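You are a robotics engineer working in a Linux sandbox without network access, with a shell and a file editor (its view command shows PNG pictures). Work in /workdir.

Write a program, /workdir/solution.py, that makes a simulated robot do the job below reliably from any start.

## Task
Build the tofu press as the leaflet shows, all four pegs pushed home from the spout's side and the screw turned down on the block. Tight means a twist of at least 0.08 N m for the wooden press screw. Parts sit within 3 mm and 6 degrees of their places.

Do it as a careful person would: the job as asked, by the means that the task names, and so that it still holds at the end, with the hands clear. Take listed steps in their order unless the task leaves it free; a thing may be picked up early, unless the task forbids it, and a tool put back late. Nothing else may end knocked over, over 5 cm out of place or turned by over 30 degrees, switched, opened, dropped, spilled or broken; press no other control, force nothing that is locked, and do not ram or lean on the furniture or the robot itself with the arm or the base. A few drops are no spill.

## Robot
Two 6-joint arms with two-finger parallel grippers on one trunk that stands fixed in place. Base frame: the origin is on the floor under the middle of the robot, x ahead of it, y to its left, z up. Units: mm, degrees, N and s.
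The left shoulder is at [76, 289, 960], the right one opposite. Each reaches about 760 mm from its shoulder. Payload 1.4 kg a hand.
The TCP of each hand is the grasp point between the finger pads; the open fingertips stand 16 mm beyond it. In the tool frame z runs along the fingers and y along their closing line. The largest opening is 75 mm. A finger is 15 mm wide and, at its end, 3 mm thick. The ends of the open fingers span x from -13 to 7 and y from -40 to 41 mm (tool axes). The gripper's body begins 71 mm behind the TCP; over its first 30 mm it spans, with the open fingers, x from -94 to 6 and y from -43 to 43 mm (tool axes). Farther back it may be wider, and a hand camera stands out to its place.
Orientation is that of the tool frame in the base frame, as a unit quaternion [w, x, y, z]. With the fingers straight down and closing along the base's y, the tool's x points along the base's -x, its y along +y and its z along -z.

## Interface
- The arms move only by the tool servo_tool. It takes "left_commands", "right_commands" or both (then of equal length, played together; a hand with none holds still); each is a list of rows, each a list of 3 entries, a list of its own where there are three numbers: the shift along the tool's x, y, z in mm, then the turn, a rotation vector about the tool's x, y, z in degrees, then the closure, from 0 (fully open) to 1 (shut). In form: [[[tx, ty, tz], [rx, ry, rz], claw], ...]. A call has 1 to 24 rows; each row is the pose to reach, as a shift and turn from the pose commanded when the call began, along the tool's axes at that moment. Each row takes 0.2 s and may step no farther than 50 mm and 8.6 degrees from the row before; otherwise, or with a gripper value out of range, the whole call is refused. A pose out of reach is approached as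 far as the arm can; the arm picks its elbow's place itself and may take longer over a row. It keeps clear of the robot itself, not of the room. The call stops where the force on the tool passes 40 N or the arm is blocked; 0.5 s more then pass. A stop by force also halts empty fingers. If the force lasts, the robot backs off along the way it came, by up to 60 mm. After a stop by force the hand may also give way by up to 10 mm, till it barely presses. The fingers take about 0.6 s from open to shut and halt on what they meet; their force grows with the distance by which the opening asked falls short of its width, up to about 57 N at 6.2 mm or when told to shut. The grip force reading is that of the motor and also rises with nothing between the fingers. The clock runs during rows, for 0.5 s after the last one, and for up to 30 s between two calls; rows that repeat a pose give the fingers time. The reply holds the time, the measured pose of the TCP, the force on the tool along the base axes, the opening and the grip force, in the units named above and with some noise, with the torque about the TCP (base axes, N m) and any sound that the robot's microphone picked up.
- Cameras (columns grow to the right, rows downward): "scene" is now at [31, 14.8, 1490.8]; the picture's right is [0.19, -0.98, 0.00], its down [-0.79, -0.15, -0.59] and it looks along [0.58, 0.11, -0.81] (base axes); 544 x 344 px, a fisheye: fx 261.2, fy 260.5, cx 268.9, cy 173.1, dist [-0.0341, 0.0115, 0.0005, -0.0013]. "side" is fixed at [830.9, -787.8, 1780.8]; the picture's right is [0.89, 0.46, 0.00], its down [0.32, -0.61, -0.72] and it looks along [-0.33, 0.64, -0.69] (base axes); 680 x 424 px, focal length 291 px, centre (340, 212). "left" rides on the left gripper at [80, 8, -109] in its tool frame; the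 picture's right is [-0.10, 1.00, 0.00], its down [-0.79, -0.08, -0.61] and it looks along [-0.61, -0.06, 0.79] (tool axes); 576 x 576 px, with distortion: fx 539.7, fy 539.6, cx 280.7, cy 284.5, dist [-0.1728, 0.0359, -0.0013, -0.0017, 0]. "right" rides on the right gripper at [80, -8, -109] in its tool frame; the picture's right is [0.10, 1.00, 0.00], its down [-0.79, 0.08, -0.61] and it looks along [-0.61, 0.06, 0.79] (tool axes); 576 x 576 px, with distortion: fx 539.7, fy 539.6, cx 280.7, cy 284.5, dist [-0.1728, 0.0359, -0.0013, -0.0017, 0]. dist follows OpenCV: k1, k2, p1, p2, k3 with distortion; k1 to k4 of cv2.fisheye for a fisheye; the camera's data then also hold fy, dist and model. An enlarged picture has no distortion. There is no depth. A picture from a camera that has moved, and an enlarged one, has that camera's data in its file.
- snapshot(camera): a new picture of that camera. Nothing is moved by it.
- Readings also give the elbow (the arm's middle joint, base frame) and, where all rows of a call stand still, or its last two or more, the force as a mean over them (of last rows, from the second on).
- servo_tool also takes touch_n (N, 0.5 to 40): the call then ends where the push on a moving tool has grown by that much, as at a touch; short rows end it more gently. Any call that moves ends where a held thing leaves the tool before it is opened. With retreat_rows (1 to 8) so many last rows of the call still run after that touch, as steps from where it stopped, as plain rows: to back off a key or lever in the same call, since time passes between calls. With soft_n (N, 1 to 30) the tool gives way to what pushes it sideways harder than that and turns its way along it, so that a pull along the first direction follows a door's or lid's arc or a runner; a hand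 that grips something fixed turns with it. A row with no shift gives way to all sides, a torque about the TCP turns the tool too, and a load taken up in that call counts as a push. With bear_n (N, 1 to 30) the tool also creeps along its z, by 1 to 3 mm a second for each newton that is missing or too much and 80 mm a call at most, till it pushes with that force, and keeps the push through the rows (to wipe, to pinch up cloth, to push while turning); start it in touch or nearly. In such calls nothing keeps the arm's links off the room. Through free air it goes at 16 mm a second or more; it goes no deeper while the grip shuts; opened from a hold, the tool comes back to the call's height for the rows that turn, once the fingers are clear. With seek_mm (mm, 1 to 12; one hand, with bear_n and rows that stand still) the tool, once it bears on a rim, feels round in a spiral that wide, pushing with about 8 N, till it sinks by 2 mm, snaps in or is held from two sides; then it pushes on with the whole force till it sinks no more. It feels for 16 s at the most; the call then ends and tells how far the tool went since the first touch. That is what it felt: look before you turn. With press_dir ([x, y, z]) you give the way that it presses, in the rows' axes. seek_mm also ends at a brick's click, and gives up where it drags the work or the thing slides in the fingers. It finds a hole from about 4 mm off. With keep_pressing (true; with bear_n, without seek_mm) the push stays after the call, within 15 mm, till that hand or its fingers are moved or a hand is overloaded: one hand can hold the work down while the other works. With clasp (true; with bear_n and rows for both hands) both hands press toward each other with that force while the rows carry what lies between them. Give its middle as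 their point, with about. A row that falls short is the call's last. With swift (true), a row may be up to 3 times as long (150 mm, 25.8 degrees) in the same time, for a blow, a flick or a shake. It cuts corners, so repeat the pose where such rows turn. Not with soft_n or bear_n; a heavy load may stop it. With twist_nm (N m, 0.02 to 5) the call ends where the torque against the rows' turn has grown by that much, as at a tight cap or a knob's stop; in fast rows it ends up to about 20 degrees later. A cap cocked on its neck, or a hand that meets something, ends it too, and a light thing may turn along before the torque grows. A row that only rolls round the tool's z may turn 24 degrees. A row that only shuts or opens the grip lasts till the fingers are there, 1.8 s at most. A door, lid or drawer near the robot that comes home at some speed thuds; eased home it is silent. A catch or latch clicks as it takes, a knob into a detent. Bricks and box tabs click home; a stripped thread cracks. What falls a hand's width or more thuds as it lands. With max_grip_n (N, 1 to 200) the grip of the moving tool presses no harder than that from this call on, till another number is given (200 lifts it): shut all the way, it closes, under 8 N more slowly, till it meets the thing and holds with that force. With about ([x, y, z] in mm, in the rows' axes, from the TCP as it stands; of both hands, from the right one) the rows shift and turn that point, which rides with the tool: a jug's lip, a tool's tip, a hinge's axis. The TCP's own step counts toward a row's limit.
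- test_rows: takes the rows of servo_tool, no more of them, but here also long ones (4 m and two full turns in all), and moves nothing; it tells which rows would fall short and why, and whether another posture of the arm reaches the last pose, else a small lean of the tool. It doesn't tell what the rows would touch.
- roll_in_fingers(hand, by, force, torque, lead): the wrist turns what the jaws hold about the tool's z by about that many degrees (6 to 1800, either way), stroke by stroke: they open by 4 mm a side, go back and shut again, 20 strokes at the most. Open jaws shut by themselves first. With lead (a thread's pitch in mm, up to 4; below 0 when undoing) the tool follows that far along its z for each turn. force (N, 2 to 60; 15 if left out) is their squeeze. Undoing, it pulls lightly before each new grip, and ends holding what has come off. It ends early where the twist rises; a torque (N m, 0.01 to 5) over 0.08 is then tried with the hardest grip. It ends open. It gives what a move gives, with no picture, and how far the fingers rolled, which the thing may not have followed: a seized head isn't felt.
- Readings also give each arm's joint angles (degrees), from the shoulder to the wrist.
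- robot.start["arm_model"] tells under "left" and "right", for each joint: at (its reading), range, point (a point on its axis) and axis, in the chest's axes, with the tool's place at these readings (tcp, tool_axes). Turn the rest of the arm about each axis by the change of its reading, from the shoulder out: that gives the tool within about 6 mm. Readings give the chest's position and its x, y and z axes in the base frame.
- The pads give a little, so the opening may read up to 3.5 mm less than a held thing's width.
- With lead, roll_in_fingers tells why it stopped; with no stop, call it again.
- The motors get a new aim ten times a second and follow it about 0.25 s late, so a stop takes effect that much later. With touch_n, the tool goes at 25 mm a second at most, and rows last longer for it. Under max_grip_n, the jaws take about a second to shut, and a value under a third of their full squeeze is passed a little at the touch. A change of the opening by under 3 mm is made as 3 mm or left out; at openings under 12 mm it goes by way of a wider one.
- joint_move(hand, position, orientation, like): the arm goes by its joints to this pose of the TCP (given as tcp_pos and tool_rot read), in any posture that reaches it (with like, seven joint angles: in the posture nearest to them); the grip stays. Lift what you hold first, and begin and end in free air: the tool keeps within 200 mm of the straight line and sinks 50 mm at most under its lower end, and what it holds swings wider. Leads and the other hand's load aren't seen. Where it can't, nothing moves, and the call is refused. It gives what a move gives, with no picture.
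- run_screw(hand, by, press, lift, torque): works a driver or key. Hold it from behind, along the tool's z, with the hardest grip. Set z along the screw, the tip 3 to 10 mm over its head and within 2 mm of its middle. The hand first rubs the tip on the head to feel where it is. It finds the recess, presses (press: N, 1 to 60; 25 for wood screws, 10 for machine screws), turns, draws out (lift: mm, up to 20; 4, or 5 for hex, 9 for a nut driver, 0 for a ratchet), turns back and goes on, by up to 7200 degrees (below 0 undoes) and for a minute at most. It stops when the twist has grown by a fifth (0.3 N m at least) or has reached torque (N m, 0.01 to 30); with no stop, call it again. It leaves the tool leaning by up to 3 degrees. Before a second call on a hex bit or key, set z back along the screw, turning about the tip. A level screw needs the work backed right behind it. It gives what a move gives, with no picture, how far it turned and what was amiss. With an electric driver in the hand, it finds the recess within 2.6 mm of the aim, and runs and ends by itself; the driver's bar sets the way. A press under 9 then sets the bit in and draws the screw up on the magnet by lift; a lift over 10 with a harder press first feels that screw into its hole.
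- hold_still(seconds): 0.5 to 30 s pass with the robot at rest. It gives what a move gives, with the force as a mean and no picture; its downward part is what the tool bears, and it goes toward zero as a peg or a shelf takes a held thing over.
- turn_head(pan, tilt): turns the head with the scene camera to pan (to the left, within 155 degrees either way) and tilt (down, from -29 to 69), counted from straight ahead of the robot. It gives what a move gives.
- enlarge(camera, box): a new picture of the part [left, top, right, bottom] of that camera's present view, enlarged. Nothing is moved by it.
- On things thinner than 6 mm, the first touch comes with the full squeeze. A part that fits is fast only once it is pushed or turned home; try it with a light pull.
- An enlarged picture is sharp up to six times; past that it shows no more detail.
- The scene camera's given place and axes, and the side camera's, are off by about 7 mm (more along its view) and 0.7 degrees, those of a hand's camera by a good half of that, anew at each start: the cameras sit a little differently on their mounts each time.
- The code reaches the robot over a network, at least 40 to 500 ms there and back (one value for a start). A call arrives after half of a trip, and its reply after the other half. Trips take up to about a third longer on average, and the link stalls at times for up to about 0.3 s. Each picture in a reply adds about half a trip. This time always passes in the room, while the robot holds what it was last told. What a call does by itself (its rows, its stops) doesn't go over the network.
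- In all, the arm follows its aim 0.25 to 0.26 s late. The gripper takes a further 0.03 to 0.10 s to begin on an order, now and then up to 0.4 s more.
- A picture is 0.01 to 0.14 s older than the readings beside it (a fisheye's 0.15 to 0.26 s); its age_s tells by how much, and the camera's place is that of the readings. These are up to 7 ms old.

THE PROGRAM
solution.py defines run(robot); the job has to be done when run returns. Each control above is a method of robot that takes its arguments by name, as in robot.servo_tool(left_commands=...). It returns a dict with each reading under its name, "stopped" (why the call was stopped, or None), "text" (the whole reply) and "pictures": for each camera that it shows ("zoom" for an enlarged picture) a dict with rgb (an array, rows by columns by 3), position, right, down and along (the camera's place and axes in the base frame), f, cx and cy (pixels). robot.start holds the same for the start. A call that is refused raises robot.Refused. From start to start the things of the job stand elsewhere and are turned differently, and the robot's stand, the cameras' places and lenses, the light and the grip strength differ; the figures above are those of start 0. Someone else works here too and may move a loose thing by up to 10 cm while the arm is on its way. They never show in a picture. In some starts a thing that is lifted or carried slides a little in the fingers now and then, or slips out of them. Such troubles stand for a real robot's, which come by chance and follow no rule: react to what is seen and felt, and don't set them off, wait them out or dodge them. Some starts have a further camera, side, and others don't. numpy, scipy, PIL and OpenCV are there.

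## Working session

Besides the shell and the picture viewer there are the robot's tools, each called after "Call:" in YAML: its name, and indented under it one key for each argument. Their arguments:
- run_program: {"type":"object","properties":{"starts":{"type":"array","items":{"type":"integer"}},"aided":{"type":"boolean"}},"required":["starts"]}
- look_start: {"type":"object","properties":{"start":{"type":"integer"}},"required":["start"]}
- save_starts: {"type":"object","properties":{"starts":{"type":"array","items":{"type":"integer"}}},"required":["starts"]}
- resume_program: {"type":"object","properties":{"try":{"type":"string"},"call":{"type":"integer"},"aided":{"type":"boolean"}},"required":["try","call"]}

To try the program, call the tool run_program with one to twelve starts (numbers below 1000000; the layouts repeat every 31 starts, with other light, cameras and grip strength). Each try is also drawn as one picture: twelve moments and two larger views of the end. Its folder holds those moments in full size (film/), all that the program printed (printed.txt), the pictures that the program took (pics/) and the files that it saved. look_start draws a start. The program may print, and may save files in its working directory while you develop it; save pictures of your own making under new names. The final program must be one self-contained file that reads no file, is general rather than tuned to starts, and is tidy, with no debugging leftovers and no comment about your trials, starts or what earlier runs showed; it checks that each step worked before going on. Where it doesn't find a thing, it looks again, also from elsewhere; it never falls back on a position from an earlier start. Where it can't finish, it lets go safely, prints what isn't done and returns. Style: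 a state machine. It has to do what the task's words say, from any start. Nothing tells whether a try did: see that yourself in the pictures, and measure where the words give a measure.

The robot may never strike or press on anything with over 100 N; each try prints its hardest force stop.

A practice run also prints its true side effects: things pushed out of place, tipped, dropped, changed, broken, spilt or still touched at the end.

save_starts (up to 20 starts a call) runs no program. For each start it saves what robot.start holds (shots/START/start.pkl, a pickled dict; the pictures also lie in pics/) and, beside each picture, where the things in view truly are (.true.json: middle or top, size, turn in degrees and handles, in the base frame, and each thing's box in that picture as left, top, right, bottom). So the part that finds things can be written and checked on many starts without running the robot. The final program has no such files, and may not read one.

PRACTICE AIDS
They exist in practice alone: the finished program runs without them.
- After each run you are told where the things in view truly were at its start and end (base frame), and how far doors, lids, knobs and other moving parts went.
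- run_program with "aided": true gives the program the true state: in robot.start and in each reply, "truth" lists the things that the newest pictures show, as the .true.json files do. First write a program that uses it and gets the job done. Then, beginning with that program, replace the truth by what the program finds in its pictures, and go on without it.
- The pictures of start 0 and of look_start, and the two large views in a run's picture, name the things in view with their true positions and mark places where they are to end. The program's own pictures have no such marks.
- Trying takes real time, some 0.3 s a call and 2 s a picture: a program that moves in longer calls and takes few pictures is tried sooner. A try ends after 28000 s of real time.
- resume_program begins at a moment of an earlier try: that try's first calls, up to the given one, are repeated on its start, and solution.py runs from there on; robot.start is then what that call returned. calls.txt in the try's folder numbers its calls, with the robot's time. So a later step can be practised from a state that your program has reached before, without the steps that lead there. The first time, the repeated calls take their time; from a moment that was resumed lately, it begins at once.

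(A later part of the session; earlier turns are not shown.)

```bash
cd /workdir && cat src/40_arm.py src/50_survey.py
```

```text
# ---------------------------------------------------------------- the arms

def about(axis, degrees):
    """Rotation matrices about one of the axes, for any array of angles."""
    angle = np.radians(degrees)
    R = np.zeros(np.shape(angle) + (3, 3))
    a, b = (axis + 1) % 3, (axis + 2) % 3
    R[..., axis, axis] = 1
    R[..., a, a] = R[..., b, b] = np.cos(angle)
    R[..., b, a], R[..., a, b] = np.sin(angle), -np.sin(angle)
    return R


def frames(p, R):
    T = np.zeros(np.broadcast_shapes(np.shape(p)[:-1], np.shape(R)[:-2]) + (4, 4))
    T[..., :3, :3], T[..., :3, 3], T[..., 3, 3] = R, p, 1
    return T


class Linkage:
    """Kinematics of one arm, from its first joint; all methods but the Jacobian take arrays of postures or poses."""
    LIMITS = np.array([[-148, 173], [-88, 118], [13.76, 175], [-88, 88], [2, 178], [-118, 118]])
    LINKS, SHOULDER, KINK, TCP = vec(264, 252.24, 74), 20.0, 13.76, vec(44, 0, 166.3)

    def __init__(self, side):
        self.side = side

    def points(self, q):
        """Shoulder, elbow, and both wrist joints."""
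        slopes = np.radians(np.cumsum(q[..., 1:4], -1) - vec(0, self.KINK, 0))
        out, up = (np.cumsum(np.insert(self.LINKS * f(slopes), 0, 0, -1), -1) for f in (np.sin, np.cos))
        out, bearing = out + self.SHOULDER, np.radians(self.side * q[..., :1])
        return np.stack([out * np.cos(bearing), out * np.sin(bearing), up], -1)

    def forward(self, q):
        R = (about(2, self.side * q[..., 0]) @ about(1, q[..., 1:4].sum(-1))
             @ about(0, self.side * (q[..., 4] - 90)) @ about(2, self.side * q[..., 5]))
        return frames(self.points(q)[..., 3, :] + R @ self.TCP, R)

    def solve(self, T):
        """Joint angles for tool poses, and the room (degrees, or mm of reach) that they leave."""
        wrist = T[..., :3, 3] - T[..., :3, :3] @ self.TCP
        bearing = np.degrees(np.arctan2(wrist[..., 1], wrist[..., 0]))
        R = about(2, -bearing) @ T[..., :3, :3]
        roll = -np.degrees(np.arcsin(np.clip(R[..., 1, 2], -1, 1)))
        pitch = (np.degrees(np.arctan2(R[..., 0, 2], R[..., 2, 2])) + 30) % 360 - 30
        R = about(0, -roll) @ about(1, -pitch) @ R
        spin = np.degrees(np.arctan2(R[..., 1, 0], R[..., 0, 0]))
        upper, fore, last = self.LINKS
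        out = np.hypot(wrist[..., 0], wrist[..., 1]) - self.SHOULDER - last * np.sin(np.radians(pitch))
        up = wrist[..., 2] - last * np.cos(np.radians(pitch))
        span = np.hypot(out, up)
        bend = np.arccos(np.clip((span ** 2 - upper ** 2 - fore ** 2) / (2 * upper * fore), -1, 1))
        lift = np.degrees(np.arctan2(out, up) - np.arctan2(fore * np.sin(bend), upper + fore * np.cos(bend)))
        elbow = np.degrees(bend) + self.KINK
        q = np.stack([self.side * bearing, lift, elbow, pitch - lift - elbow, 90 + self.side * roll, self.side * spin], -1)
        return q, np.minimum(upper + fore - span, self.room(q) + 99 * (span > upper + fore))

    def room(self, q):
        return np.minimum(q - self.LIMITS[:, 0], self.LIMITS[:, 1] - q).min(-1)

    def jacobian(self, q, origin):
        """Motion (mm, radians) about an origin for a degree of each joint."""
        plane = about(2, self.side * q[0])
        roll = plane @ about(1, q[1:4].sum())[:, 0]
        axes = np.radians([self.side * EZ, plane[:, 1], plane[:, 1], plane[:, 1], self.side * roll,
                           self.side * self.forward(q)[:3, 2]])
        pivots = np.vstack([0 * EZ, self.points(q)[[0, 1, 2, 3, 3]]])
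        return np.vstack([np.cross(axes, origin - pivots).T, axes.T])


class Joints(Node):
    """The tool's frame on an arm; its six uncertain numbers are what the joints' readings are off by."""

    def __init__(self, belief, linkage, stand):
        super().__init__(belief, "joints", np.eye(4), stand)
        self.linkage, self.q, self.offset = linkage, np.zeros(6), np.zeros(6)

    def twist(self, origin):
        stand = self.parent.world()
        return np.kron(np.eye(2), stand[:3, :3]) @ self.linkage.jacobian(self.q + self.offset, carry(inverse(stand), origin))

    def nudge(self, step):
        self.state = self.offset + step

    @property
    def state(self):
        return self.offset

    @state.setter
    def state(self, offset):
        self.offset, self.pose = offset, self.linkage.forward(self.q + offset)


class Trouble(Exception):
    """Something did not go as planned; the state machine takes stock and goes on from there."""


class Arm:
    """An arm with its hand and camera. Poses are true ones; postures are in terms of the readings."""
    FRICTION = vec(0.38, 0.75, 0.55, 0.38, 0.4, 0.36)
    PLAY = vec(0.14, 0, 0, 0, 0.03, 0.04)
    STIFFNESS = vec(1.4, 1.4, 1.4, 0.175, 0.175, 0.175)
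    OFFSETS = vec(0.15, 0.7, 0.35, 2.5, 1.4, 2.5)
    WOBBLE = vec(0.6, 0.7, 0.5, 0.08, 0.08, 0.08)
    OPEN = 75.0

    def __init__(self, world, name, side):
        start, belief = world.robot.start, world.belief
        self.world, self.name, self.side = world, name, side
        self.linkage, self.root = Linkage(side), vec(*start["chest position"]) + vec(60, -300 * side, 0)
        self.stand = Node(belief, "stand", frame(self.root, turn((0, -0.6, 0))))
        self.joints = Joints(belief, self.linkage, self.stand)
        self.hand = Node(belief, name, np.eye(4), self.joints)
        self.mount = inverse(self._tool(start)) @ camera_pose(start["pictures"][name])
        self.eye = Node(belief, name, self.mount.copy(), self.hand)
        self.fingers = [Fixture(shape, self.hand) for shape in FINGERS]
        self.limbs = [Fixture(LIMB, self.stand) for _ in range(2)]
        self.covers = self.fingers + self.limbs + [Fixture(PALM, self.hand), Fixture(CUFF, self.hand)]
        self.stand.loosen([9, 4, 3, 0.35, 0.4, 0.45])
        self.joints.loosen(self.OFFSETS)
        self.hand.loosen(self.WOBBLE)
        self.eye.loosen([4, 2.5, 4.5, 0.3, 0.3, 0.3])
        self.play, self.bias, self.friction = np.zeros(6), np.zeros(6), self.FRICTION.copy()
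        self.raw, self.claw, self.held, self.load = None, 0.0, None, 0.0
        self.read(start)
        self.aim = self.raw
        self.parking = self.linkage.solve(frame(vec(170, -230 * side, 50), np.diag([-1.0, 1, -1])))[0]

    def _tool(self, reply):
        w, x, y, z = reply[self.name + "_tool_rot"]
        return frame(reply[self.name + "_tcp_pos"], Rotation.from_quat([x, y, z, w]).as_matrix())

    @property
    def q(self):
        return self.joints.q

    @property
    def pose(self):
        return self.hand.world()

    def read(self, reply):
        self.width = reply[self.name + "_gripper_width"]
        for finger, side in zip(self.fingers, BOTH):
            finger.pose = frame((0, side * self.width / 2, 0))
        self.note(self._tool(reply))

    def note(self, tool):
        """Take in a reading of the tool's pose; a move makes the true pose a little less certain."""
        raw = self.linkage.solve(shifted(tool, -self.root))[0]
        step = raw - (raw if self.raw is None else self.raw)
        self.raw, self.play = raw, np.clip(self.play - step, -self.PLAY, self.PLAY)
        self.joints.q = raw + self.play
        self.joints.nudge(0)
        travel = np.abs(step).max()
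        self.hand.fade(np.exp(-0.25 * min(travel, 1.0) - travel / 15), self.WOBBLE)
        self.joints.loosen(0.015 * np.sqrt(np.abs(step)))
        points = self.linkage.points(self.q)
        for limb, a, b in zip(self.limbs, points, points[1:]):
            along = unit(b - a)
            across = unit(np.cross(EZ, points[2]))
            limb.pose = frame(a, np.c_[np.cross(across, along), across, along])

    def solve(self, T):
        """Postures for true tool poses, and the room that they leave."""
        q, room = self.linkage.solve(inverse(self.stand.pose) @ T @ inverse(self.hand.pose))
        q = q - self.joints.offset
        return q, np.minimum(room, self.linkage.room(q))

    def forward(self, q):
        return self.stand.pose @ self.linkage.forward(q + self.joints.offset) @ self.hand.pose

    def give(self, q, force, point):
        """By how much the soft joints yield when a point of the tool exerts a force."""
        rows = self.linkage.jacobian(q, carry(self.linkage.forward(q), point))[:3]
        return np.degrees(force @ rows) / 1000 / self.STIFFNESS

    def spaced(self, start, path, shift, rot):
        """The path with points put in, so that no step is longer than this."""
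        out = []
        for q in path:
            poses = self.linkage.forward(np.linspace(start, q, 9))
            moved = np.linalg.norm(np.diff(poses[:, :3, 3], axis=0), axis=1).max()
            spun = np.linalg.norm(turn_of(poses[1:, :3, :3] @ poses[:-1, :3, :3].transpose(0, 2, 1)), axis=1).max()
            count = int(max(8 * moved / shift, 8 * spun / rot, np.abs(q - start).max() / (1.5 * rot)) + 1)
            out += list(np.linspace(start, q, count + 1)[1:])
            start = q
        return out

    def send(self, aims, **options):
        """Play joint aims, with the claw as it is set."""
        aims = self.spaced(self.aim, aims, 46, 8)
        while aims:
            chunk, aims = aims[:24], aims[24:]
            poses = inverse(self.linkage.forward(self.aim)) @ self.linkage.forward(np.array(chunk))
            rows = [[T[:3, 3].tolist(), turn_of(T).tolist(), self.claw] for T in poses]
            reply = self.world.servo(**{self.name + "_commands": rows}, **options)
            if reply["stopped"] or "out of reach" in reply["text"]:
                self.aim = self.raw
                raise Trouble(f"the {self.name} arm was stopped: {reply['stopped'] or 'out of reach'}")
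            self.aim = chunk[-1]

    def follow(self, path, push=None, free=True):
        """Run through postures, aiming ahead by the joints' friction and by what bears the load.

        A push is a force and the point of the tool that is to exert it; it builds up over the first rows.
        After a move through free air, what the joints missed by is learnt.
        """
        aims, way, last = [], np.zeros(6), self.q
        for k, q in enumerate(path):
            moving = np.abs(q - last) > 0.04
            way, last = np.where(moving, np.sign(q - last), way), np.where(moving, q, last)
            aim = q + self.bias
            if self.held:
                aim = aim + self.give(q, self.load * EZ, carry(self.held.pose, self.held.kind.centre))
            lead = self.friction * way
            if push:
                extra = self.give(q, *push) * min((k + 1) / 2, 1)
                aim, lead = aim + extra, np.where(np.abs(extra) > 0.5, self.friction * np.sign(extra), lead)
            aims.append(aim + lead)
        aims.append(aims[-1] if push else aim)
        self.send(np.clip(aims, self.linkage.LIMITS[:, 0] + vec(1, 1, 5, 1, 1, 1), self.linkage.LIMITS[:, 1] - 1))
        if free:
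            missed = np.clip(path[-1] - self.q, -0.8, 0.8)
            self.bias = np.clip(self.bias + 0.35 * missed, -2.5, 2.5)
            self.friction = np.clip(self.friction + 0.08 * missed * way, 0.6 * self.FRICTION, 1.5 * self.FRICTION)

    def glide(self, poses, pace=8.0, **how):
        """Move the tool along straight lines through poses, by about so many mm a row."""
        stations, last = [], self.pose
        for T in poses:
            shift, rot = gap(last, T)
            count = int(max(length(shift), 1.5 * length(rot)) / pace + 1)
            stations += [between(last, T, (k + 1) / count) for k in range(count)]
            last = T
        path, room = self.solve(np.array(stations))
        if room[len(room) // 2:].min() < -3:
            raise Trouble(f"the {self.name} arm does not reach")
        self.follow(path, **how)

    def settle(self, T, within, tries=4, points=None):
        """Correct until the tool, or some points that ride with it, are this near to a pose."""
        points = vec(0, 0, 10)[None] if points is None else points
        for k in range(tries + 1):
            if (np.abs(carry(T, points) - carry(self.pose, points)) < within).all():
                return True
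            if k < tries:
                self.glide([T], 4)
        return False

    def jaws(self, opening, force=200):
        """Set the fingers' opening; at zero they shut on what is between them."""
        self.claw = float(np.clip(1 - opening / self.OPEN, 0, 1))
        self.send([self.aim], max_grip_n=force)

    def ease(self):
        """Stop pushing: aim at where the arm is."""
        self.send([self.q + self.bias] * 2)


# ---------------------------------------------------------------- finding things on the table

class Survey:
    """The head's pictures, joined into a plan view of the table, in which parts are searched by colour and outline."""
    NEAR, FAR, HALF = 170, 790, 760
    HUES = {"pale": (53, 90), "honey": (52, 68), "brown": (30, 51), "red": (2, 32)}

    def __init__(self, world, tiles):
        self.world = world
        at, down = np.array(tiles[0]["position"], float), np.c_[-EY, -EX, -EZ]
        f = at[2] - world.table.pose[2, 3]
        view = dict(f=f, cx=self.HALF - at[1], cy=self.FAR - at[0])
        size = (2 * self.HALF, self.FAR - self.NEAR)
        total, weights = 0, 0
        for tile in tiles:
            warp = self._lens(view) @ down.T @ camera_pose(tile)[:3, :3] @ np.linalg.inv(self._lens(tile))
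            rows, columns = (np.minimum(np.arange(n), np.arange(n)[::-1]) / n for n in tile["rgb"].shape[:2])
            weight = (np.minimum.outer(rows, columns) * tile["f"] / 500).astype(np.float32) ** 4
            weight = cv2.warpPerspective(weight, warp, size)[..., None]
            total, weights = total + weight * cv2.warpPerspective(tile["rgb"], warp, size), weights + weight
        eye = world.plan_eye
        eye.pose = inverse(camera_pose(tiles[0])) @ frame(at, down)
        self.picture = Picture(dict(view, rgb=total / (weights + 1e-12)), eye)
        self._colours()

    @staticmethod
    def _lens(data):
        return np.array([[data["f"], 0, data["cx"] - 0.5], [0, data["f"], data["cy"] - 0.5], [0, 0, 1]])

    def _colours(self):
        """Maps of how well each spot has each of the kit's tints, judged against the bare table."""
        small = cv2.resize(self.picture.rgb, None, fx=1 / 3, fy=1 / 3, interpolation=cv2.INTER_AREA) + 4
        hue = np.log(small[..., :2] / small[..., 1:])
        middle = (slice(40, -50), slice(60, -60))
        grey = (np.abs(hue[middle]).max(2) < 0.15) & (small[middle][..., 1] > np.median(small[middle][..., 1]))
        hue -= np.median(hue[middle][grey], 0)
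        light = small[..., 1] / np.median(small[middle][grey][:, 1])
        bare = (np.linalg.norm(hue, axis=2) < 0.045) & (light > 0.6) & (light < 1.15)
        _, labels, stats, _ = cv2.connectedComponentsWithStats(cv2.erode(np.uint8(bare), np.ones((3, 3))))
        patches = np.isin(labels, 1 + np.flatnonzero(stats[1:, 4] > 0.15 * stats[1:, 4].max()))
        self.top = cv2.fillConvexPoly(np.zeros(bare.shape, np.uint8), cv2.convexHull(cv2.findNonZero(np.uint8(patches))), 1)
        angle, strength = np.degrees(np.arctan2(hue[..., 1], hue[..., 0])), np.linalg.norm(hue, axis=2)
        wood = np.clip((strength - 0.1) / 0.08, 0, 1) * (0.35 + 0.65 * self.top)
        self.tints = {name: wood * np.clip(1 + np.minimum(angle - lo, hi - angle) / 5, 0, 1)
                      for name, (lo, hi) in self.HUES.items()}
        self.tints["red"] = np.maximum(self.tints["red"], (light < 0.4) * (angle < 45) * (hue[..., 0] > 0.08) * self.top)
        self.tints["green"] = np.clip((hue[..., 1] - hue[..., 0] - 0.04) / 0.05, 0, 1) * (hue[..., 0] < 0.02)

    def ground(self, cells, height=0.0):
        """Points at a height over the table that cells (column, row) of the shrunk maps show."""
        picture, eye = self.picture, self.picture.eye.world()
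        rays = np.c_[(3 * cells + 1 - picture.centre) / picture.f, np.ones(len(cells))] @ eye[:3, :3].T
        return eye[:3, 3] + rays * (self.world.table.pose[2, 3] + height - eye[2, 3]) / rays[:, 2:]

    def front(self):
        """Slope and offset of the table's front edge, as x against y."""
        columns = np.flatnonzero(self.top.any(0))
        columns = columns[len(columns) // 4:-len(columns) // 4]
        edge = self.ground(np.c_[columns, len(self.top) - self.top[::-1, columns].argmax(0)])
        return np.polyfit(edge[:, 1], edge[:, 0], 1)

    def outline(self):
        """The corners of the table's top, as far as it is in view."""
        return self.ground(cv2.convexHull(cv2.findNonZero(self.top))[:, 0])[:, :2].astype(np.float32)

    def _area(self, body):
        mask = np.zeros(self.top.shape, np.uint8)
        for lo, hi in body.shape.hull:
            corners = carry(body.world(), np.array(list(itertools.product(*zip(lo - 1.5, hi + 1.5)))))
            cells = np.round((self.picture.project(corners)[0] - 1) / 3).astype(np.int32)
            cv2.fillConvexPoly(mask, cv2.convexHull(cells), 1)
        return mask

    def _unexplained(self, part):
        """The map of a part's tint, faded where known things account for it."""
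        tint = self.tints[part.shape.tint]
        for body in self.world.known() + [self.world.leaflet] * self.world.base.known:
            if body.shape.tint != "green":
                tint = tint * (1 - self._area(body) * {"paper": 1, "honey": 0.8}.get(body.shape.tint, 0.6))
        return tint.astype(np.float32)

    def _spots(self, part, tint):
        """Where a part's middle may be: on a grid, near its tint and over the table."""
        _, width, size = np.sort(part.shape.hi - part.shape.lo) / 3
        near, around = (cv2.blur(tint * self.top, (int(span),) * 2) for span in (min(width, 60), size))
        cells = np.argwhere((near > 0.22) & (around * size > 0.2 * width))[:, ::-1]
        cells = cells[(cells % (1 if width < 10 else 2) == 0).all(1)]
        return cells[cells[:, 0] > self.top.shape[1] / 2] if part.name == "right tray" else (
            cells[cells[:, 0] < self.top.shape[1] / 2] if part.name == "left tray" else cells)

    def _matches(self, part, tint, R, spots):
        """How well the part, resting in this attitude, fits the picture at each of some spots near each other."""
        T = part.kind.resting(R, spots.mean(0))
        rows = part.shape.outline(carry(inverse(T), self.picture.eye.world()[:3, 3]))
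        rows = rows[::len(rows) // 150 + 1]
        outward = rows[:, 6:9] + rows[:, 9:12]
        seen = ~part.shape.hides(carry(inverse(T), self.picture.eye.world()[:3, 3]), rows[:, :3] + 0.25 * outward)
        rows, outward = rows[seen], outward[seen]
        pixel, depth = self.picture.project(carry(T, rows[:, :3]))
        along, out = (self.picture.project(carry(T, rows[:, :3] + 0.1 * v))[0] - pixel for v in (rows[:, 3:6], outward))
        normal = unit(np.c_[-along[:, 1], along[:, 0]])
        normal *= np.sign((normal * out).sum(1, keepdims=True))
        layer = np.round(np.arctan2(normal[:, 1], normal[:, 0]) * 8 / np.pi).astype(int) % 8
        slides = self.picture.project(spots)[0] - self.picture.project(spots.mean(0))[0]
        cells = np.float32((pixel + slides[:, None] * (depth.max() / depth)[:, None] + 0.5) / 3)
        maps, score = self.picture.oriented(), 0
        for image, step, weight, plane in ((maps, 0, 1.2, layer), (tint, -1, 0.7, 0), (tint, 1.6, -0.35 * rows[:, 12], 0)):
            x, y = np.moveaxis((cells + np.float32(step * normal)).astype(np.int32), -1, 0)
            flat = (plane * tint.shape[0] + np.clip(y, 0, tint.shape[0] - 1)) * tint.shape[1] + np.clip(x, 0, tint.shape[1] - 1)
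            score = score + (image.ravel()[flat] * weight).mean(1)
        return score

    def _guesses(self, part, attitudes, count):
        tint = self._unexplained(part)
        cells, found = self._spots(part, tint), []
        patch = (cells // (70, 110)) @ (1, 100)
        for group in (cells[patch == key] for key in np.unique(patch)):
            for R in attitudes:
                spots = self.ground(group, np.ptp(part.shape.corners @ R[2]) / 2 + 5)
                spots[:, 2] = self.world.level(spots, part)
                scores = self._matches(part, tint, R, spots)
                found += [(scores[k], R, spots[k]) for k in np.argsort(-scores)[:6]]
        found.sort(key=lambda entry: -entry[0])
        guesses = []
        for _, R, spot in found[:300]:
            T = part.kind.resting(R, spot)
            twins = T @ part.kind.turns
            if all(np.abs(carry(other, part.shape.corners) - part.shape.corners @ twins[:, :3, :3].transpose(0, 2, 1)
                          - twins[:, None, :3, 3]).max((1, 2)).min() > 14 for other in guesses) and self.world.overlap(part, T) < 5:
                guesses.append(T)
                if len(guesses) == count:
                    break
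        return guesses

    def worth(self, part, others):
        """How well the picture bears out a part where it is believed to be, from 0 to 1."""
        marks = Marks(self.picture, [part], others)
        if len(marks.point) < 8:
            return 0.0
        offsets, likely = self.picture.edges_near(marks, 4)
        edges = (likely * np.exp(-0.5 * (offsets / 1.3) ** 2)).max(1)
        inside = (marks.pixel - 3 * marks.normal - 1) / 3
        tint = sample(self.tints[part.shape.tint].astype(np.float32), inside[:, :1], inside[:, 1:])[:, 0]
        return float((edges * (0.15 + 0.85 * tint)).sum() / (len(edges) + 4))

    def _settle(self, part, guess, others):
        self.world.lay(part, guess, 4, 5)
        fit = Fit(self.world.belief, self.picture, [part], others)
        fit.refine([5, 3.5, 2.2, 1.5])
        fit.keep()

    def _tried(self, part, attitudes, count):
        belief, others, tried = self.world.belief, self.world.known(), []
        before = belief.save()
        for guess in self._guesses(part, attitudes, count):
            self._settle(part, guess, others)
            tried.append((self.worth(part, others) * (self.world.overlap(part, part.world()) < 4), part.world()))
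            belief.restore(before)
        return tried

    def find(self, part):
        """Look for a part, first as it usually lies and then in any attitude; if it is found, it becomes known."""
        kind = part.kind
        usual = [R for R in kind.attitudes if R[2] @ kind.attitudes[0][2] > 0.9]
        tried = self._tried(part, usual, 4)
        if max([0] + [worth for worth, _ in tried]) < (0.45 if part.shape.tint == "green" else 0.66):
            tried += self._tried(part, kind.attitudes, 10)
        worth, pose = max(tried, key=lambda entry: entry[0], default=(0, None))
        if worth > 0.36:
            self._settle(part, pose, self.world.known())
            part.known = True
```

```bash
cd /workdir && cat src/55_world.py src/60_plan.py
```

```text
# ---------------------------------------------------------------- the robot's picture of the room

class Part(Node):
    """One thing of the kit. It rests on the table, rides in a hand or sits in the press, as its parent tells."""

    def __init__(self, belief, kind, table):
        super().__init__(belief, kind.name, np.eye(4), table, kind.shape)
        self.kind, self.known, self.step = kind, False, None

    @property
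    def middle(self):
        return carry(self.world(), self.kind.centre)


class World:
    COUNTS = {"long board": 2, "end board": 2, "upright": 2, "peg": 4}

    def __init__(self, robot):
        self.robot, self.belief = robot, Belief()
        self.table = Node(self.belief, "table", frame((0, 0, 740)))
        self.table.loosen([0, 0, 12, 0, 0, 0])
        self.head = Node(self.belief, "head", np.eye(4))
        self.plan_eye = Node(self.belief, "plan", np.eye(4), self.head)
        self.parts = [Part(self.belief, kind, self.table) for kind in KINDS for _ in range(self.COUNTS.get(kind.name, 1))]
        self.trays, self.base = self.parts[:2], self.parts[2]
        self.leaflet = Fixture(LEAFLET, self.table)
        self.arms = [Arm(self, "left", -1), Arm(self, "right", 1)]
        self.edge = self.top = None
        self.lens, self.rng = robot.start["pictures"]["scene"], np.random.default_rng(0)

    def servo(self, **arguments):
        reply = self.robot.servo_tool(**arguments)
        for arm in self.arms:
            arm.read(reply)
        return reply

    def known(self):
        return [part for part in self.parts if part.known]

    def obstacles(self, part=None):
        return [body for body in self.known() if body is not part and body.parent in (self.table, self.base)] + [self.leaflet]

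    def level(self, spots, part=None):
        """Height of what a thing would rest on at some spots: the table, a tray or the base's plate."""
        heights = np.full(len(spots), self.table.pose[2, 3])
        for body, half, top in [(tray, (165, 132.5), 7) for tray in self.trays] + [(self.base, (85, 155), 26)]:
            if body.known and body is not part and part not in self.parts[:3]:
                heights += top * (np.abs(carry(inverse(body.world()), spots)[:, :2]) < half).all(1)
        return heights

    def lay(self, part, pose, shift, rot):
        """Take it that a part rests about here, on whatever lies under its middle."""
        spot = carry(pose, part.kind.centre)
        corners = self.level(carry(pose, part.shape.corners), part)
        spot[2] = self.level(spot[None], part)[0]
        up = np.abs(pose[2, :3]).argmax()
        R = turn(np.degrees(np.cross(pose[:3, up] * np.sign(pose[2, up]), EZ))) @ pose[:3, :3]
        loose = 1 if np.ptp(corners) < 1 and part.name not in ("peg", "screw") else 8 if np.ptp(corners) < 1 else 25
        part.put(part.kind.resting(R, spot), [shift, shift, 0.1 * loose, 0.12 * loose, 0.12 * loose, rot], self.table)

    def overlap(self, part, pose):
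        """How deep a part in this pose would reach into the other parts."""
        balls = carry(pose, part.kind.balls[:, :3])[None], part.kind.balls[:, 3]
        return -self.clearance(*balls, [body for body in self.known() if body is not part and body not in self.trays])[0]

    def clearance(self, centres, radii, bodies, enough=20.0):
        """For each of some sets of balls, its distance from the nearest of the bodies."""
        points = centres.reshape(-1, 3)
        radii = np.broadcast_to(radii, centres.shape[:2]).ravel()
        best = np.full(len(points), enough)
        lo, hi = points.min(0) - radii.max() - enough, points.max(0) + radii.max() + enough
        for body in bodies:
            T = body.world()
            corners = carry(T, body.shape.corners)
            if (corners.min(0) < hi).all() and (corners.max(0) > lo).all():
                local = carry(inverse(T), points)
                near = np.flatnonzero(np.maximum(body.shape.lo - local, local - body.shape.hi).max(1) < radii + enough)
                best[near] = np.minimum(best[near], body.shape.distance(local[near]) - radii[near])
        return best.reshape(len(centres), -1).min(1)

    def study(self, tiles):
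        """Check the known parts against the head's pictures, and search them for the others."""
        survey = Survey(self, tiles)
        for _ in range(2):
            for part in self.parts:
                if part.known and part.parent is self.table and part not in self.trays:
                    part.known = survey.worth(part, [body for body in self.known() if body is not part]) > 0.5 + 0.15 * (part.shape.tint != "red")
                if not part.known:
                    survey.find(part)
                if part is self.base and self.edge is None:
                    self.leaflet.pose = frame(self.base.pose[:3, 3])
        fit = Fit(self.belief, survey.picture, self.known())
        fit.refine([2.5, 1.5])
        fit.keep()
        self.edge, self.top = survey.front(), survey.outline()

    def aim_head(self):
        self.robot.turn_head(pan=0, tilt=52)
        self.head.put(camera_pose(self.robot.snapshot(camera="scene")["pictures"]["scene"]), [7, 7, 9, 0.7, 0.7, 0.7])

    def head_picture(self, point, half):
        """A part of the head's view about a point, reaching so many of its pixels to each side."""
        local, lens = carry(inverse(self.head.pose), point), self.lens
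        angle = np.arctan2(length(local[:2]), local[2])
        pixel = vec(lens["cx"], lens["cy"]) + lens["f"] * angle * (1 + lens["dist"][0] * angle ** 2) * unit(local[:2])
        x, y = np.clip(pixel, half, vec(*lens["rgb"].shape[1::-1]) - half).astype(int).tolist()
        return self.robot.enlarge(camera="scene", box=[x - half, y - half, x + half, y + half])["pictures"]["zoom"]

    def survey(self):
        self.study([self.head_picture(vec(440, y, self.table.pose[2, 3]), 74) for y in (-480, -160, 160, 480)])

    def picture(self, arm, focus):
        if arm is None:
            return Picture(self.head_picture(focus, 45), self.head)
        height, width = self.robot.start["pictures"][arm.name]["rgb"].shape[:2]
        data = self.robot.enlarge(camera=arm.name, box=[0, 0, width, height])["pictures"]["zoom"]
        arm.note(camera_pose(data) @ inverse(arm.mount))
        return Picture(data, arm.eye)

    def _fitted(self, picture, bodies, covers, singles, tries):
        """The best of some fits of the belief to a picture; the belief is left in that fit's state."""
        before, best = self.belief.save(), None
        for attempt in range(tries):
            self.belief.restore(before)
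            fit = Fit(self.belief, picture, bodies, covers)
            if attempt > 1:
                fit.jump(self.rng)
            if attempt != 1:
                for group in [[body for body in bodies if body not in singles]] + [[body] for body in singles if body in bodies]:
                    fit.search(group)
            fit.refine([12, 8, 5, 3.5, 2.2, 1.5] if attempt > 1 or fit.spread > 25 else [6, 4, 2.5, 1.5])
            if best is None or fit.merit(singles) > best[0].merit(singles):
                best = fit, self.belief.save()
            if best[0].merit(singles) > 0.58:
                break
        self.belief.restore(best[1])
        return best[0]

    def look(self, arm=None, focus=None, watch=(), fingers=False, tries=3):
        """Take a picture with a hand or the head and learn from it. Watched parts may have shifted a little.

        Returns, for each body that should show, whether the picture bears it out.
        """
        picture = self.picture(arm, focus)
        covers = [cover for other in self.arms for cover in other.covers if other is not arm or cover in arm.covers[:2]]
        if fingers:
            fit = self._fitted(picture, arm.fingers, [], [], tries)
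            if fit.total() > 0.4:
                fit.keep()
        singles = [part for part in self.known() if part in watch or part.parent not in (self.table, self.base)]
        bodies, before = self.known(), self.belief.save()
        fit = self._fitted(picture, bodies, covers, singles, tries)
        verdict = {body: fit.score[body] > 0.36 for body in fit.count if fit.count[body] >= 10}
        if not all(verdict.values()):
            doubtful = [body for body in verdict if not verdict[body]]
            self.belief.restore(before)
            fit = self._fitted(picture, [body for body in bodies if body not in doubtful], covers + doubtful, singles, 2)
        if fit.total() > 0.42:
            fit.keep()
            return verdict
        self.belief.restore(before)
        return dict.fromkeys(verdict, False)


# ---------------------------------------------------------------- the leaflet's steps

class Step:
    """One part's place in the press, and how it gets there.

    It enters so many mm (depth) before its seat. With a lean (degrees toward x and toward y), one corner goes
    in first, well inside the opening (inset), and is then led to the walls. Hosts are (earlier step, point):
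    the place follows where those parts truly are at these points. Gates are depths at which it meets more edges.
    """

    def __init__(self, kind, at, depth, corner=(0, 0), lean=(0, 0), inset=(0, 0), hosts=(), gates=(), way=-EZ):
        self.kind, self.place, self.depth, self.way = KIND[kind], frame(at), depth, way
        self.corner, self.lean, self.inset, self.hosts, self.gates = vec(*corner), vec(*lean), vec(*inset), hosts, gates
        self.signs = list(itertools.product(*[BOTH if angle else (1,) for angle in lean]))
        self.tip = vec(70, 0, 0) if kind == "peg" else vec(0, 0, 0)

    def pose(self, left, signs=(1, 1), inset=0.0, lean=0.0):
        """The part's pose relative to its seat with so many mm left to go, and these shares of inset and lean."""
        toward_x, toward_y = lean * self.lean * signs
        T = turned(np.eye(4), (-toward_y, toward_x, 0), np.append(self.corner * signs, 0))
        return shifted(T, np.append(-inset * self.inset * signs, 0) - left * self.way)

    def hover(self, signs, height=4.0):
        return self.pose(self.depth + height, signs, 1, 1)

    def entry(self, signs):
        """The poses from the hover to where the part is caught in the opening."""
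        if not self.lean.any():
            return [self.pose(self.depth - 6)]
        return [self.pose(self.depth - down, signs, inset, lean) for down, inset, lean in
                ((2, 1, 1), (4, -0.8, 1), (5, -0.8, 0.55), (6.5, -0.7, 0.15), (7.5, 0, 0))]


def leaflet():
    steps = [Step("long board", (x, 0, 18), 8, (6, 95), (14, 1.5), (3, 2.5)) for x in (GROOVE_X, -GROOVE_X)]
    sides = steps[:2]
    steps += [Step("end board", (0, y, 26), 60, (70, 6), (0, 12), (0, 3), gates=(30,),
                   hosts=[(side, vec(side.place[0, 3], y, 70)) for side in sides]) for y in (-SLOT_Y, SLOT_Y)]
    steps += [Step(kind, (0, 0, z), 86 - z, (39, 64), (7, 4), (3, 3)) for kind, z in (("grate", 26), ("lid", 42))]
    steps += [Step("block", (0, 0, 92), 9, hosts=[(steps[-1], vec(0, 0, 96))])]
    posts = [Step("upright", (0, y, 18), 41, (10, 17), (10, 7), (3, 3)) for y in (SOCKET_Y, -SOCKET_Y)]
    steps += posts + [Step("peg", (-40.7, y, 43), 50, gates=(39, 19), way=EX) for y in (-SOCKET_Y, SOCKET_Y)]
    beam = Step("beam", (0, 0, 127), 49, (10.7, 136.7), (10, 0), (-3, 0),
                hosts=[(post, vec(0, post.place[1, 3], 176)) for post in posts])
    steps += [beam] + [Step("peg", (-41, post.place[1, 3], 154), 39, way=EX,
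                            hosts=[(post, vec(0, post.place[1, 3], 154))]) for post in posts[::-1]]
    return steps + [Step("screw", (0, 0, 143), 6, hosts=[(beam, vec(0, 0, 149))])]


STEPS = leaflet()


# ---------------------------------------------------------------- choosing grips and ways

Move = collections.namedtuple("Move", "cost arm part grip width start end signs")


class Planner:
    """Finds an arm and a grip that suit both where a part lies and where it is to go."""
    STANDOFF, LIFT = 42.0, 24.0

    def __init__(self, world):
        self.world = world

    def free(self, poses, balls, bodies, enough=8.0):
        """Distance of balls that ride with each of some poses from the bodies and the table."""
        centres = balls[:, :3] @ poses[:, :3, :3].transpose(0, 2, 1) + poses[:, None, :3, 3]
        above = (centres[..., 2] - balls[:, 3]).min(1) - self.world.table.pose[2, 3]
        return np.minimum(above, self.world.clearance(centres, balls[:, 3], bodies, enough))

    def rate(self, arm, part, rest, routes, grips, widths):
        """Drawback, by route, twin and grip, of holding a part at rest and along a route of poses."""
        local = part.kind.turns[:, None] @ grips
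        poses = rest @ local
        stations = [poses, poses @ frame((0, 0, -self.STANDOFF))] + [T @ local for route in routes for T in route]
        stations = np.array(stations)
        q, room = arm.solve(stations)
        tilt = np.degrees(np.arccos(-np.clip(stations[..., 2, 2], -1, 1)))
        costs = 0.2 * np.maximum(18 - room, 0) + 0.04 * np.maximum(tilt - 45, 0) + 0.1 * np.maximum(q[..., 0] - 55, 0)
        costs[(room < 5) | (tilt > 85) | (q[..., 0] > 88)] = np.inf
        owners = np.repeat(np.arange(len(routes)), [len(route) for route in routes])
        alive = np.isfinite(costs[:2].max(0)) & np.any([np.isfinite(costs[2:][owners == k].max(0)) for k in range(len(routes))], 0)
        bodies = self.world.obstacles(part)
        for index, station in enumerate(stations):
            for width in np.unique(widths):
                chosen = alive & (widths == width) & np.isfinite(costs[index])
                if chosen.any():
                    free = self.free(station[chosen], hand_balls(width + 7 * (index < 2)), bodies)
                    costs[index][chosen] += np.where(free < 0.8, np.inf, 0.5 * np.maximum(5 - free, 0))
            if index < 2:
                alive &= np.isfinite(costs[index])
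        costs[:, ~alive] = np.inf
        return np.array([np.vstack([costs[:2], costs[2:][owners == k]]).max(0) for k in range(len(routes))])

    def ends(self, part, rest, routes, wanted=None):
        """For each arm and grip: the least drawback, and the route and twin that have it."""
        grips, widths, _ = part.kind.grips
        costs, choices = np.full((2, len(grips)), np.inf), np.zeros((2, len(grips), 2), int)
        for k, arm in enumerate(self.world.arms):
            chosen = np.arange(len(grips)) if wanted is None else np.flatnonzero(wanted[k])
            if len(chosen):
                rated = self.rate(arm, part, rest, routes, grips[chosen], widths[chosen])
                flat = rated.reshape(-1, len(chosen))
                costs[k, chosen], choices[k, chosen] = flat.min(0), np.transpose(np.unravel_index(flat.argmin(0), rated.shape[:2]))
        return costs, choices

    def resting(self, part, pose, wanted=None):
        return self.ends(part, pose, [[shifted(pose, self.LIFT * EZ)]], wanted)

    def seated(self, part, step, seat, wanted=None):
        return self.ends(part, seat, [[seat @ step.hover(signs, 14), seat @ step.entry(signs)[0]] for signs in step.signs], wanted)

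    def _best(self, part, first, last, end, signs):
        grips, widths, drawbacks = part.kind.grips
        total = first[0] + last[0] + drawbacks
        k, g = np.unravel_index(total.argmin(), total.shape)
        if np.isinf(total[k, g]):
            return None
        turns, (route, twin) = part.kind.turns, last[1][k, g]
        return Move(total[k, g], self.world.arms[k], part, grips[g], widths[g], turns[first[1][k, g, 1]],
                    end @ turns[twin] if signs is None else turns[twin], signs and signs[route])

    def direct(self, part, step, seat):
        """A move straight into the press, if there is one."""
        first = self.resting(part, part.world())
        return self._best(part, first, self.seated(part, step, seat, np.isfinite(first[0])), None, step.signs)

    def spots(self, part, R, lane):
        """Free places at which a part could be laid in this attitude, the handiest first."""
        world, kind = self.world, part.kind
        spots = np.array([(x, y, 0.0) for x in range(260, 560, 15) for y in range(-690, 700, 15)])
        reach = np.abs((kind.shape.corners - kind.centre) @ R.T).max(0)[:2] + 14
        grid = np.array([(x, y, 0) for x in np.linspace(-reach[0], reach[0], int(reach[0] / 5))
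                         for y in np.linspace(-reach[1], reach[1], int(reach[1] / 5))])
        grid = grid[kind.shape.distance((grid + 3 * EZ - np.ptp(kind.shape.corners @ R[2]) / 2 * EZ) @ R + kind.centre) < 16]
        spots = spots[[cv2.pointPolygonTest(world.top, (x, y), True) > reach.max() + 10 for x, y, _ in spots]]
        spots = spots[(spots[:, 1] + reach[1] < lane[0]) | (spots[:, 1] - reach[1] > lane[1])]
        spots[:, 2] = world.level(spots)
        points = spots[:, None] + grid
        even = np.ptp(world.level(points.reshape(-1, 3)).reshape(len(spots), -1), axis=1) < 1
        spots, points = spots[even], points[even]
        if len(spots):
            spots = spots[np.minimum(*[world.clearance(points + z * EZ, np.zeros(1), world.obstacles(part), 3) for z in (2.5, 12)]) > 2]
        ranges = np.min([np.linalg.norm(spots[:, :2] - arm.root[:2], axis=1) for arm in world.arms], 0)
        noise = world.rng.uniform(0, 120, len(spots))
        return spots[np.argsort(np.abs(ranges - 340) + 0.3 * np.linalg.norm(spots - part.middle, axis=1) + noise)]

    def stopover(self, part, onward, lane, first=None):
        """A move to a free place from which one of the onward grips can take the part."""
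        first = self.resting(part, part.world()) if first is None else first
        wanted = np.isfinite(first[0]) | np.isfinite(onward)
        attitudes = part.kind.attitudes[::3] if len(part.kind.attitudes) > 20 else part.kind.attitudes[::2]
        attitudes = [R for R in attitudes if part.kind.steady(R)]
        places, found = [self.spots(part, R, lane) for R in attitudes], []
        for rank in range(14):
            for R, spots in zip(attitudes, places):
                if rank * rank < len(spots):
                    pose = part.kind.resting(R, spots[rank * rank])
                    there = self.resting(part, pose, wanted)
                    move = self._best(part, first, there, pose, None)
                    later = (there[0] + onward + part.kind.grips[2]).min()
                    if move and np.isfinite(later):
                        found.append(move._replace(cost=move.cost + later))
            if len(found) > 3:
                break
        return min(found, key=lambda move: move.cost, default=None)

    def opening(self, move, pose):
        """The opening that leaves the fingers the most room on both sides at a tool pose."""
        gaps = np.arange(3.0, 10.1)
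        stations = np.array([pose @ frame((0, 0, -back)) for back in (0, 8, 16, 25)])
        bodies = self.world.obstacles(move.part) + [Fixture(move.part.shape, self.world.table, inverse(self.world.table.pose) @ pose @ inverse(move.grip))]
        free = [self.free(stations, hand_balls(move.width + 2 * g), bodies, 12).min() + 0.15 * g for g in gaps]
        return min(move.width + 2 * gaps[np.argmax(free)], Arm.OPEN)

    def _raised(self, arm, q, height):
        """The posture with the tool higher, and drawn in as far as the arm needs."""
        T = shifted(arm.forward(q), height * EZ)
        inward = unit((arm.root - T[:3, 3]) * (1, 1, 0))
        postures, room = arm.solve(np.array([shifted(T, inward * d) for d in range(0, 200, 8)]))
        return postures[np.argmax(room > 4)] if height and room.max() > 4 else q

    def way(self, arm, goal):
        """Postures through which the arm, with what it holds, gets to a posture without touching anything."""
        balls, bodies = hand_balls(arm.width), self.world.obstacles(arm.held)
        if arm.held:
            balls = np.vstack([balls, np.c_[carry(arm.held.pose, arm.held.kind.balls[:, :3]), arm.held.kind.balls[:, 3]]])
        heights, best = (0, 35, 70, 110, 160, 220), (-np.inf, None)
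        ups = [[self._raised(arm, q, h) for h in heights] for q in (arm.q, goal)]
        for i, j in sorted(itertools.product(range(len(heights)), repeat=2), key=lambda pair: sum(pair) + 0.4 * abs(pair[0] - pair[1])):
            corners = [ups[0][i]] * (i > 0) + [ups[1][j]] * (j > 0) + [goal]
            poses = arm.forward(np.array([arm.q] + arm.spaced(arm.q, corners, 18, 7)))
            free = self.free(poses, balls, bodies, 24)
            gone = np.insert(np.cumsum(np.linalg.norm(np.diff(poses[:, :3, 3], axis=0), axis=1)), 0, 0)
            needed = np.minimum(np.minimum(free[0] + 0.25 * np.maximum(gone - 30, 0), free[-1] + 0.25 * np.maximum(gone[-1] - gone - 30, 0)) - 2.5, 20)
            margin = (free - needed).min()
            if margin > best[0]:
                best = margin, corners
            if margin >= 0:
                break
        return best[1]
```

```bash
cd /workdir && cat dbg.py lg.py s1.py src/x_log.py src/e6.py build.sh; ls pics | head -80
```

```text
from prog import *
from lg import *
np.set_printoptions(precision=2,suppress=True,linewidth=170)
def cam_pose(c):
    U,_,V=np.linalg.svd(np.c_[c['right'],c['down'],c['along']]); return frame(c['position'],U@V)
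def overlay(picture,bodies,covers=(),img=None,text='',scale=1):
    im=np.clip(picture.rgb,0,255) if img is None else img
    im=(255*(np.clip(im/np.percentile(im,99),0,1))**0.8).astype(np.uint8)
    if scale!=1: im=cv2.resize(im,None,fx=scale,fy=scale,interpolation=cv2.INTER_CUBIC)
    m=Marks(picture,list(bodies),covers)
    if len(m.point):
        o,w=picture.edges_near(m,4); q=(w*np.exp(-0.5*(o/1.3)**2)).max(1)
        for p,k in zip(m.pixel,q):
            p=(p+.5)*scale-.5
            cv2.circle(im,(int(p[0]*16),int(p[1]*16)),int(14*scale**.5),(0,255,0) if k>.35 else (255,0,255),-1,cv2.LINE_AA,4)
    cv2.putText(im,text,(3,14),0,.5,(255,255,0),1)
    return im
def truth_pose(t):
    n=t['name']; c=np.array(t['centre']); y=t['yaw']; Z=lambda a: turn([0,0,a])
    if 'base' in n: s,R=BASE,Z(y+90)
    elif 'long' in n: s,R=LONG_BOARD,Z(y+90)
    elif 'short' in n: s,R=END_BOARD,Z(y)
    elif 'grate' in n: s,R=GRATE,Z(y+90)
    elif 'lid' in n: s,R=LID,Z(y+90)
    elif 'block' in n: s,R=BLOCK,Z(0)
    elif 'upright' in n: s,R=UPRIGHT,Z(y-90)@turn([0,90,0])
    elif 'beam' in n: s,R=BEAM,Z(y+90)
    elif 'peg' in n: s,R=PEG,Z(y+90)
    else: s,R=SCREW,(Z(y-90)@turn([0,90,0]) if t['tilt']>45 else Z(y+90))
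    return s,frame(c-R@((s.lo+s.hi)/2),R)
def from_truth(b,truth,doubt=(.5,.5,.05,.02,.02,.4)):
    out=[]
    for t in truth:
        s,T=truth_pose(t); n=Node(b,t['name'],T,shape=s); n.loosen(doubt); out.append(n)
    return out
import pickle,cv2,numpy as np
def load(d):
    out=[]; f=open(d if d.endswith('.pkl') else d+'/log.pkl','rb')
    while True:
        try: out.append(pickle.load(f))
        except Exception: return out
def pic(c):
    c=dict(c); c['rgb']=cv2.imdecode(c['jpg'],1); return c
def shots(L,cam=None):
    """(camera, picture, last readings)"""
    last=None; out=[]
    for n,kw,r,dt in L:
        if 'left_tcp_pos' in r: last=r
        if n=='enlarge' and (cam is None or kw['camera']==cam): out.append((kw['camera'],pic(r['pictures']['zoom']),last))
    return out
def sheet(ims,cols,name,scale=1):
    ims=[cv2.resize(i,None,fx=scale,fy=scale,interpolation=cv2.INTER_AREA if scale<1 else cv2.INTER_CUBIC) for i in ims]
    H=max(i.shape[0] for i in ims); W=max(i.shape[1] for i in ims); M=np.zeros(((len(ims)+cols-1)//cols*H,cols*W,3),np.uint8)
    for k,i in enumerate(ims): M[k//cols*H:k//cols*H+i.shape[0],k%cols*W:k%cols*W+i.shape[1]]=i
    cv2.imwrite('/workdir/pics/'+name+'.png',M[:,:,::-1])
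from dbg import *
import sys,time
class R: pass
ims=[]
for st in map(int,sys.argv[1:]):
    L=load('runs/005_start%d'%st); r=R(); r.start=dict(L[0][2]); w=World(r)
    truth=[r['truth'] for n,kw,r,dt in L if n=='snapshot'][0]
    tiles=[c for _,c,_ in shots(L,'scene')[:4]]
    w.head.put(camera_pose(tiles[0]),[7,7,9,.7,.7,.7]); t=time.time()
    s=w.study(tiles); t=time.time()-t
    s2=Survey(w,tiles); out=''
    TT=[truth_pose(t) for t in truth]; D=[]
    for p in w.parts:
        if not p.known: out+=' MISSING '+p.name; continue
        c=[carry(T,p.kind.centre)-p.middle for sh,T in TT if sh is p.shape]
        out+=' %.2f'%s2.worth(p,[q for q in w.known() if q is not p])
        if c: D.append(min(c,key=length))
    D=np.array(D); print(st,'%.1fs'%t,out,'| off',np.median(D,0),'max',np.abs(D-np.median(D,0)).max().round(1),w.parts[2+np.abs(D-np.median(D,0)).max(1).argmax()].name,'edge',w.edge,'table',w.table.pose[2,3].round(1))
    ims.append(overlay(s.picture,w.known(),text=str(st)))
sheet([i[40:560,230:1000] for i in ims[:4]],2,'m')
class Logged:
    def __init__(s,robot):
        s._r=robot; s.Refused=robot.Refused; s.start=robot.start; s._f=open('log.pkl','wb'); s._put('start',{},robot.start,0)
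    def _put(s,name,kw,r,dt):
        d={k:v for k,v in r.items() if k!='pictures'}
        d['pictures']={k:dict({a:b for a,b in c.items() if a!='rgb'},jpg=cv2.imencode('.jpg',c['rgb'],[cv2.IMWRITE_JPEG_QUALITY,97,cv2.IMWRITE_JPEG_SAMPLING_FACTOR,cv2.IMWRITE_JPEG_SAMPLING_FACTOR_444])[1]) for k,c in r.get('pictures',{}).items()}
        pickle.dump((name,kw,d,dt),s._f); s._f.flush()
    def note(s,name,**kw): pickle.dump((name,kw,{},0),s._f); s._f.flush()
    def __getattr__(s,name):
        def call(**kw):
            t=time.time(); r=getattr(s._r,name)(**kw); s._put(name,kw,r,time.time()-t); return r
        return call
class W:
    def __init__(s,robot):
        s.robot=robot; s.belief=Belief(); s.arms=[Arm(s,'left',-1),Arm(s,'right',1)]
    def servo(s,**kw):
        r=s.robot.servo_tool(**kw)
        for a in s.arms: a.read(r)
        return r
def run(robot):
    log=[]
    try: go(robot,log)
    finally:
        import pickle; pickle.dump(log,open('fine.pkl','wb'))
def go(robot,log):
    w=W(robot); rng=np.random.default_rng(int(robot.start['left_tcp_pos'][0]*10))
    D=np.diag([-1.,1,-1])
    for a in w.arms:
        a.send([a.solve(frame((250,-500*a.side,1000),D))[0]])
    for a in w.arms:
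        for k in range(3):
            while True:
                T=frame((rng.uniform(380,520),-a.side*rng.uniform(0,300),rng.uniform(880,920)),turn((0,0,rng.uniform(-30,30)))@turn((rng.uniform(-20,20),-rng.uniform(0,55),0))@D)
                q,room=a.solve(T)
                if room>15: break
            a.send(a.orders(a.spaced(a.q,[q],35,7))[0])
            up=a.solve(shifted(T,[0,0,10]))[0]; d=q-up; way=np.where(d>=0,1,-1); d=way*np.maximum(np.abs(d),0.8)
            for mode in range(4):
              bias=np.zeros(6)
              for it in range(6):
                n=[1,3,6,3][mode]; F=a.FRICTION*way
                aims=[q-d+bias-F]*2+[q-d+d*(i+1)/n+F+bias for i in range(n)]
                if mode==3: aims+=[q+bias]
                a.send(aims); q1=a.raw.copy(); e1=gap(T,a.forward(q1))
                log.append(dict(arm=a.name,k=k,mode=mode,it=it,q=q,q1=q1,d=d,bias=bias.copy(),err=e1))
                if it>=2: bias=bias+(q-q1)*(1 if it==2 else .6)
            # staircase in one direction
            aim=q+F
            for it in range(10):
                aim=aim+0.12*way; a.send([aim]); log.append(dict(arm=a.name,k=k,mode=9,it=it,q=aim,q1=a.raw.copy(),d=d))
        a.send([a.solve(frame((250,-500*a.side,1000),D))[0]])
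#!/bin/bash
cd /workdir; cat src/[0-9]*.py > prog.py
m.png
m2.png
m3.png
ov.png
```

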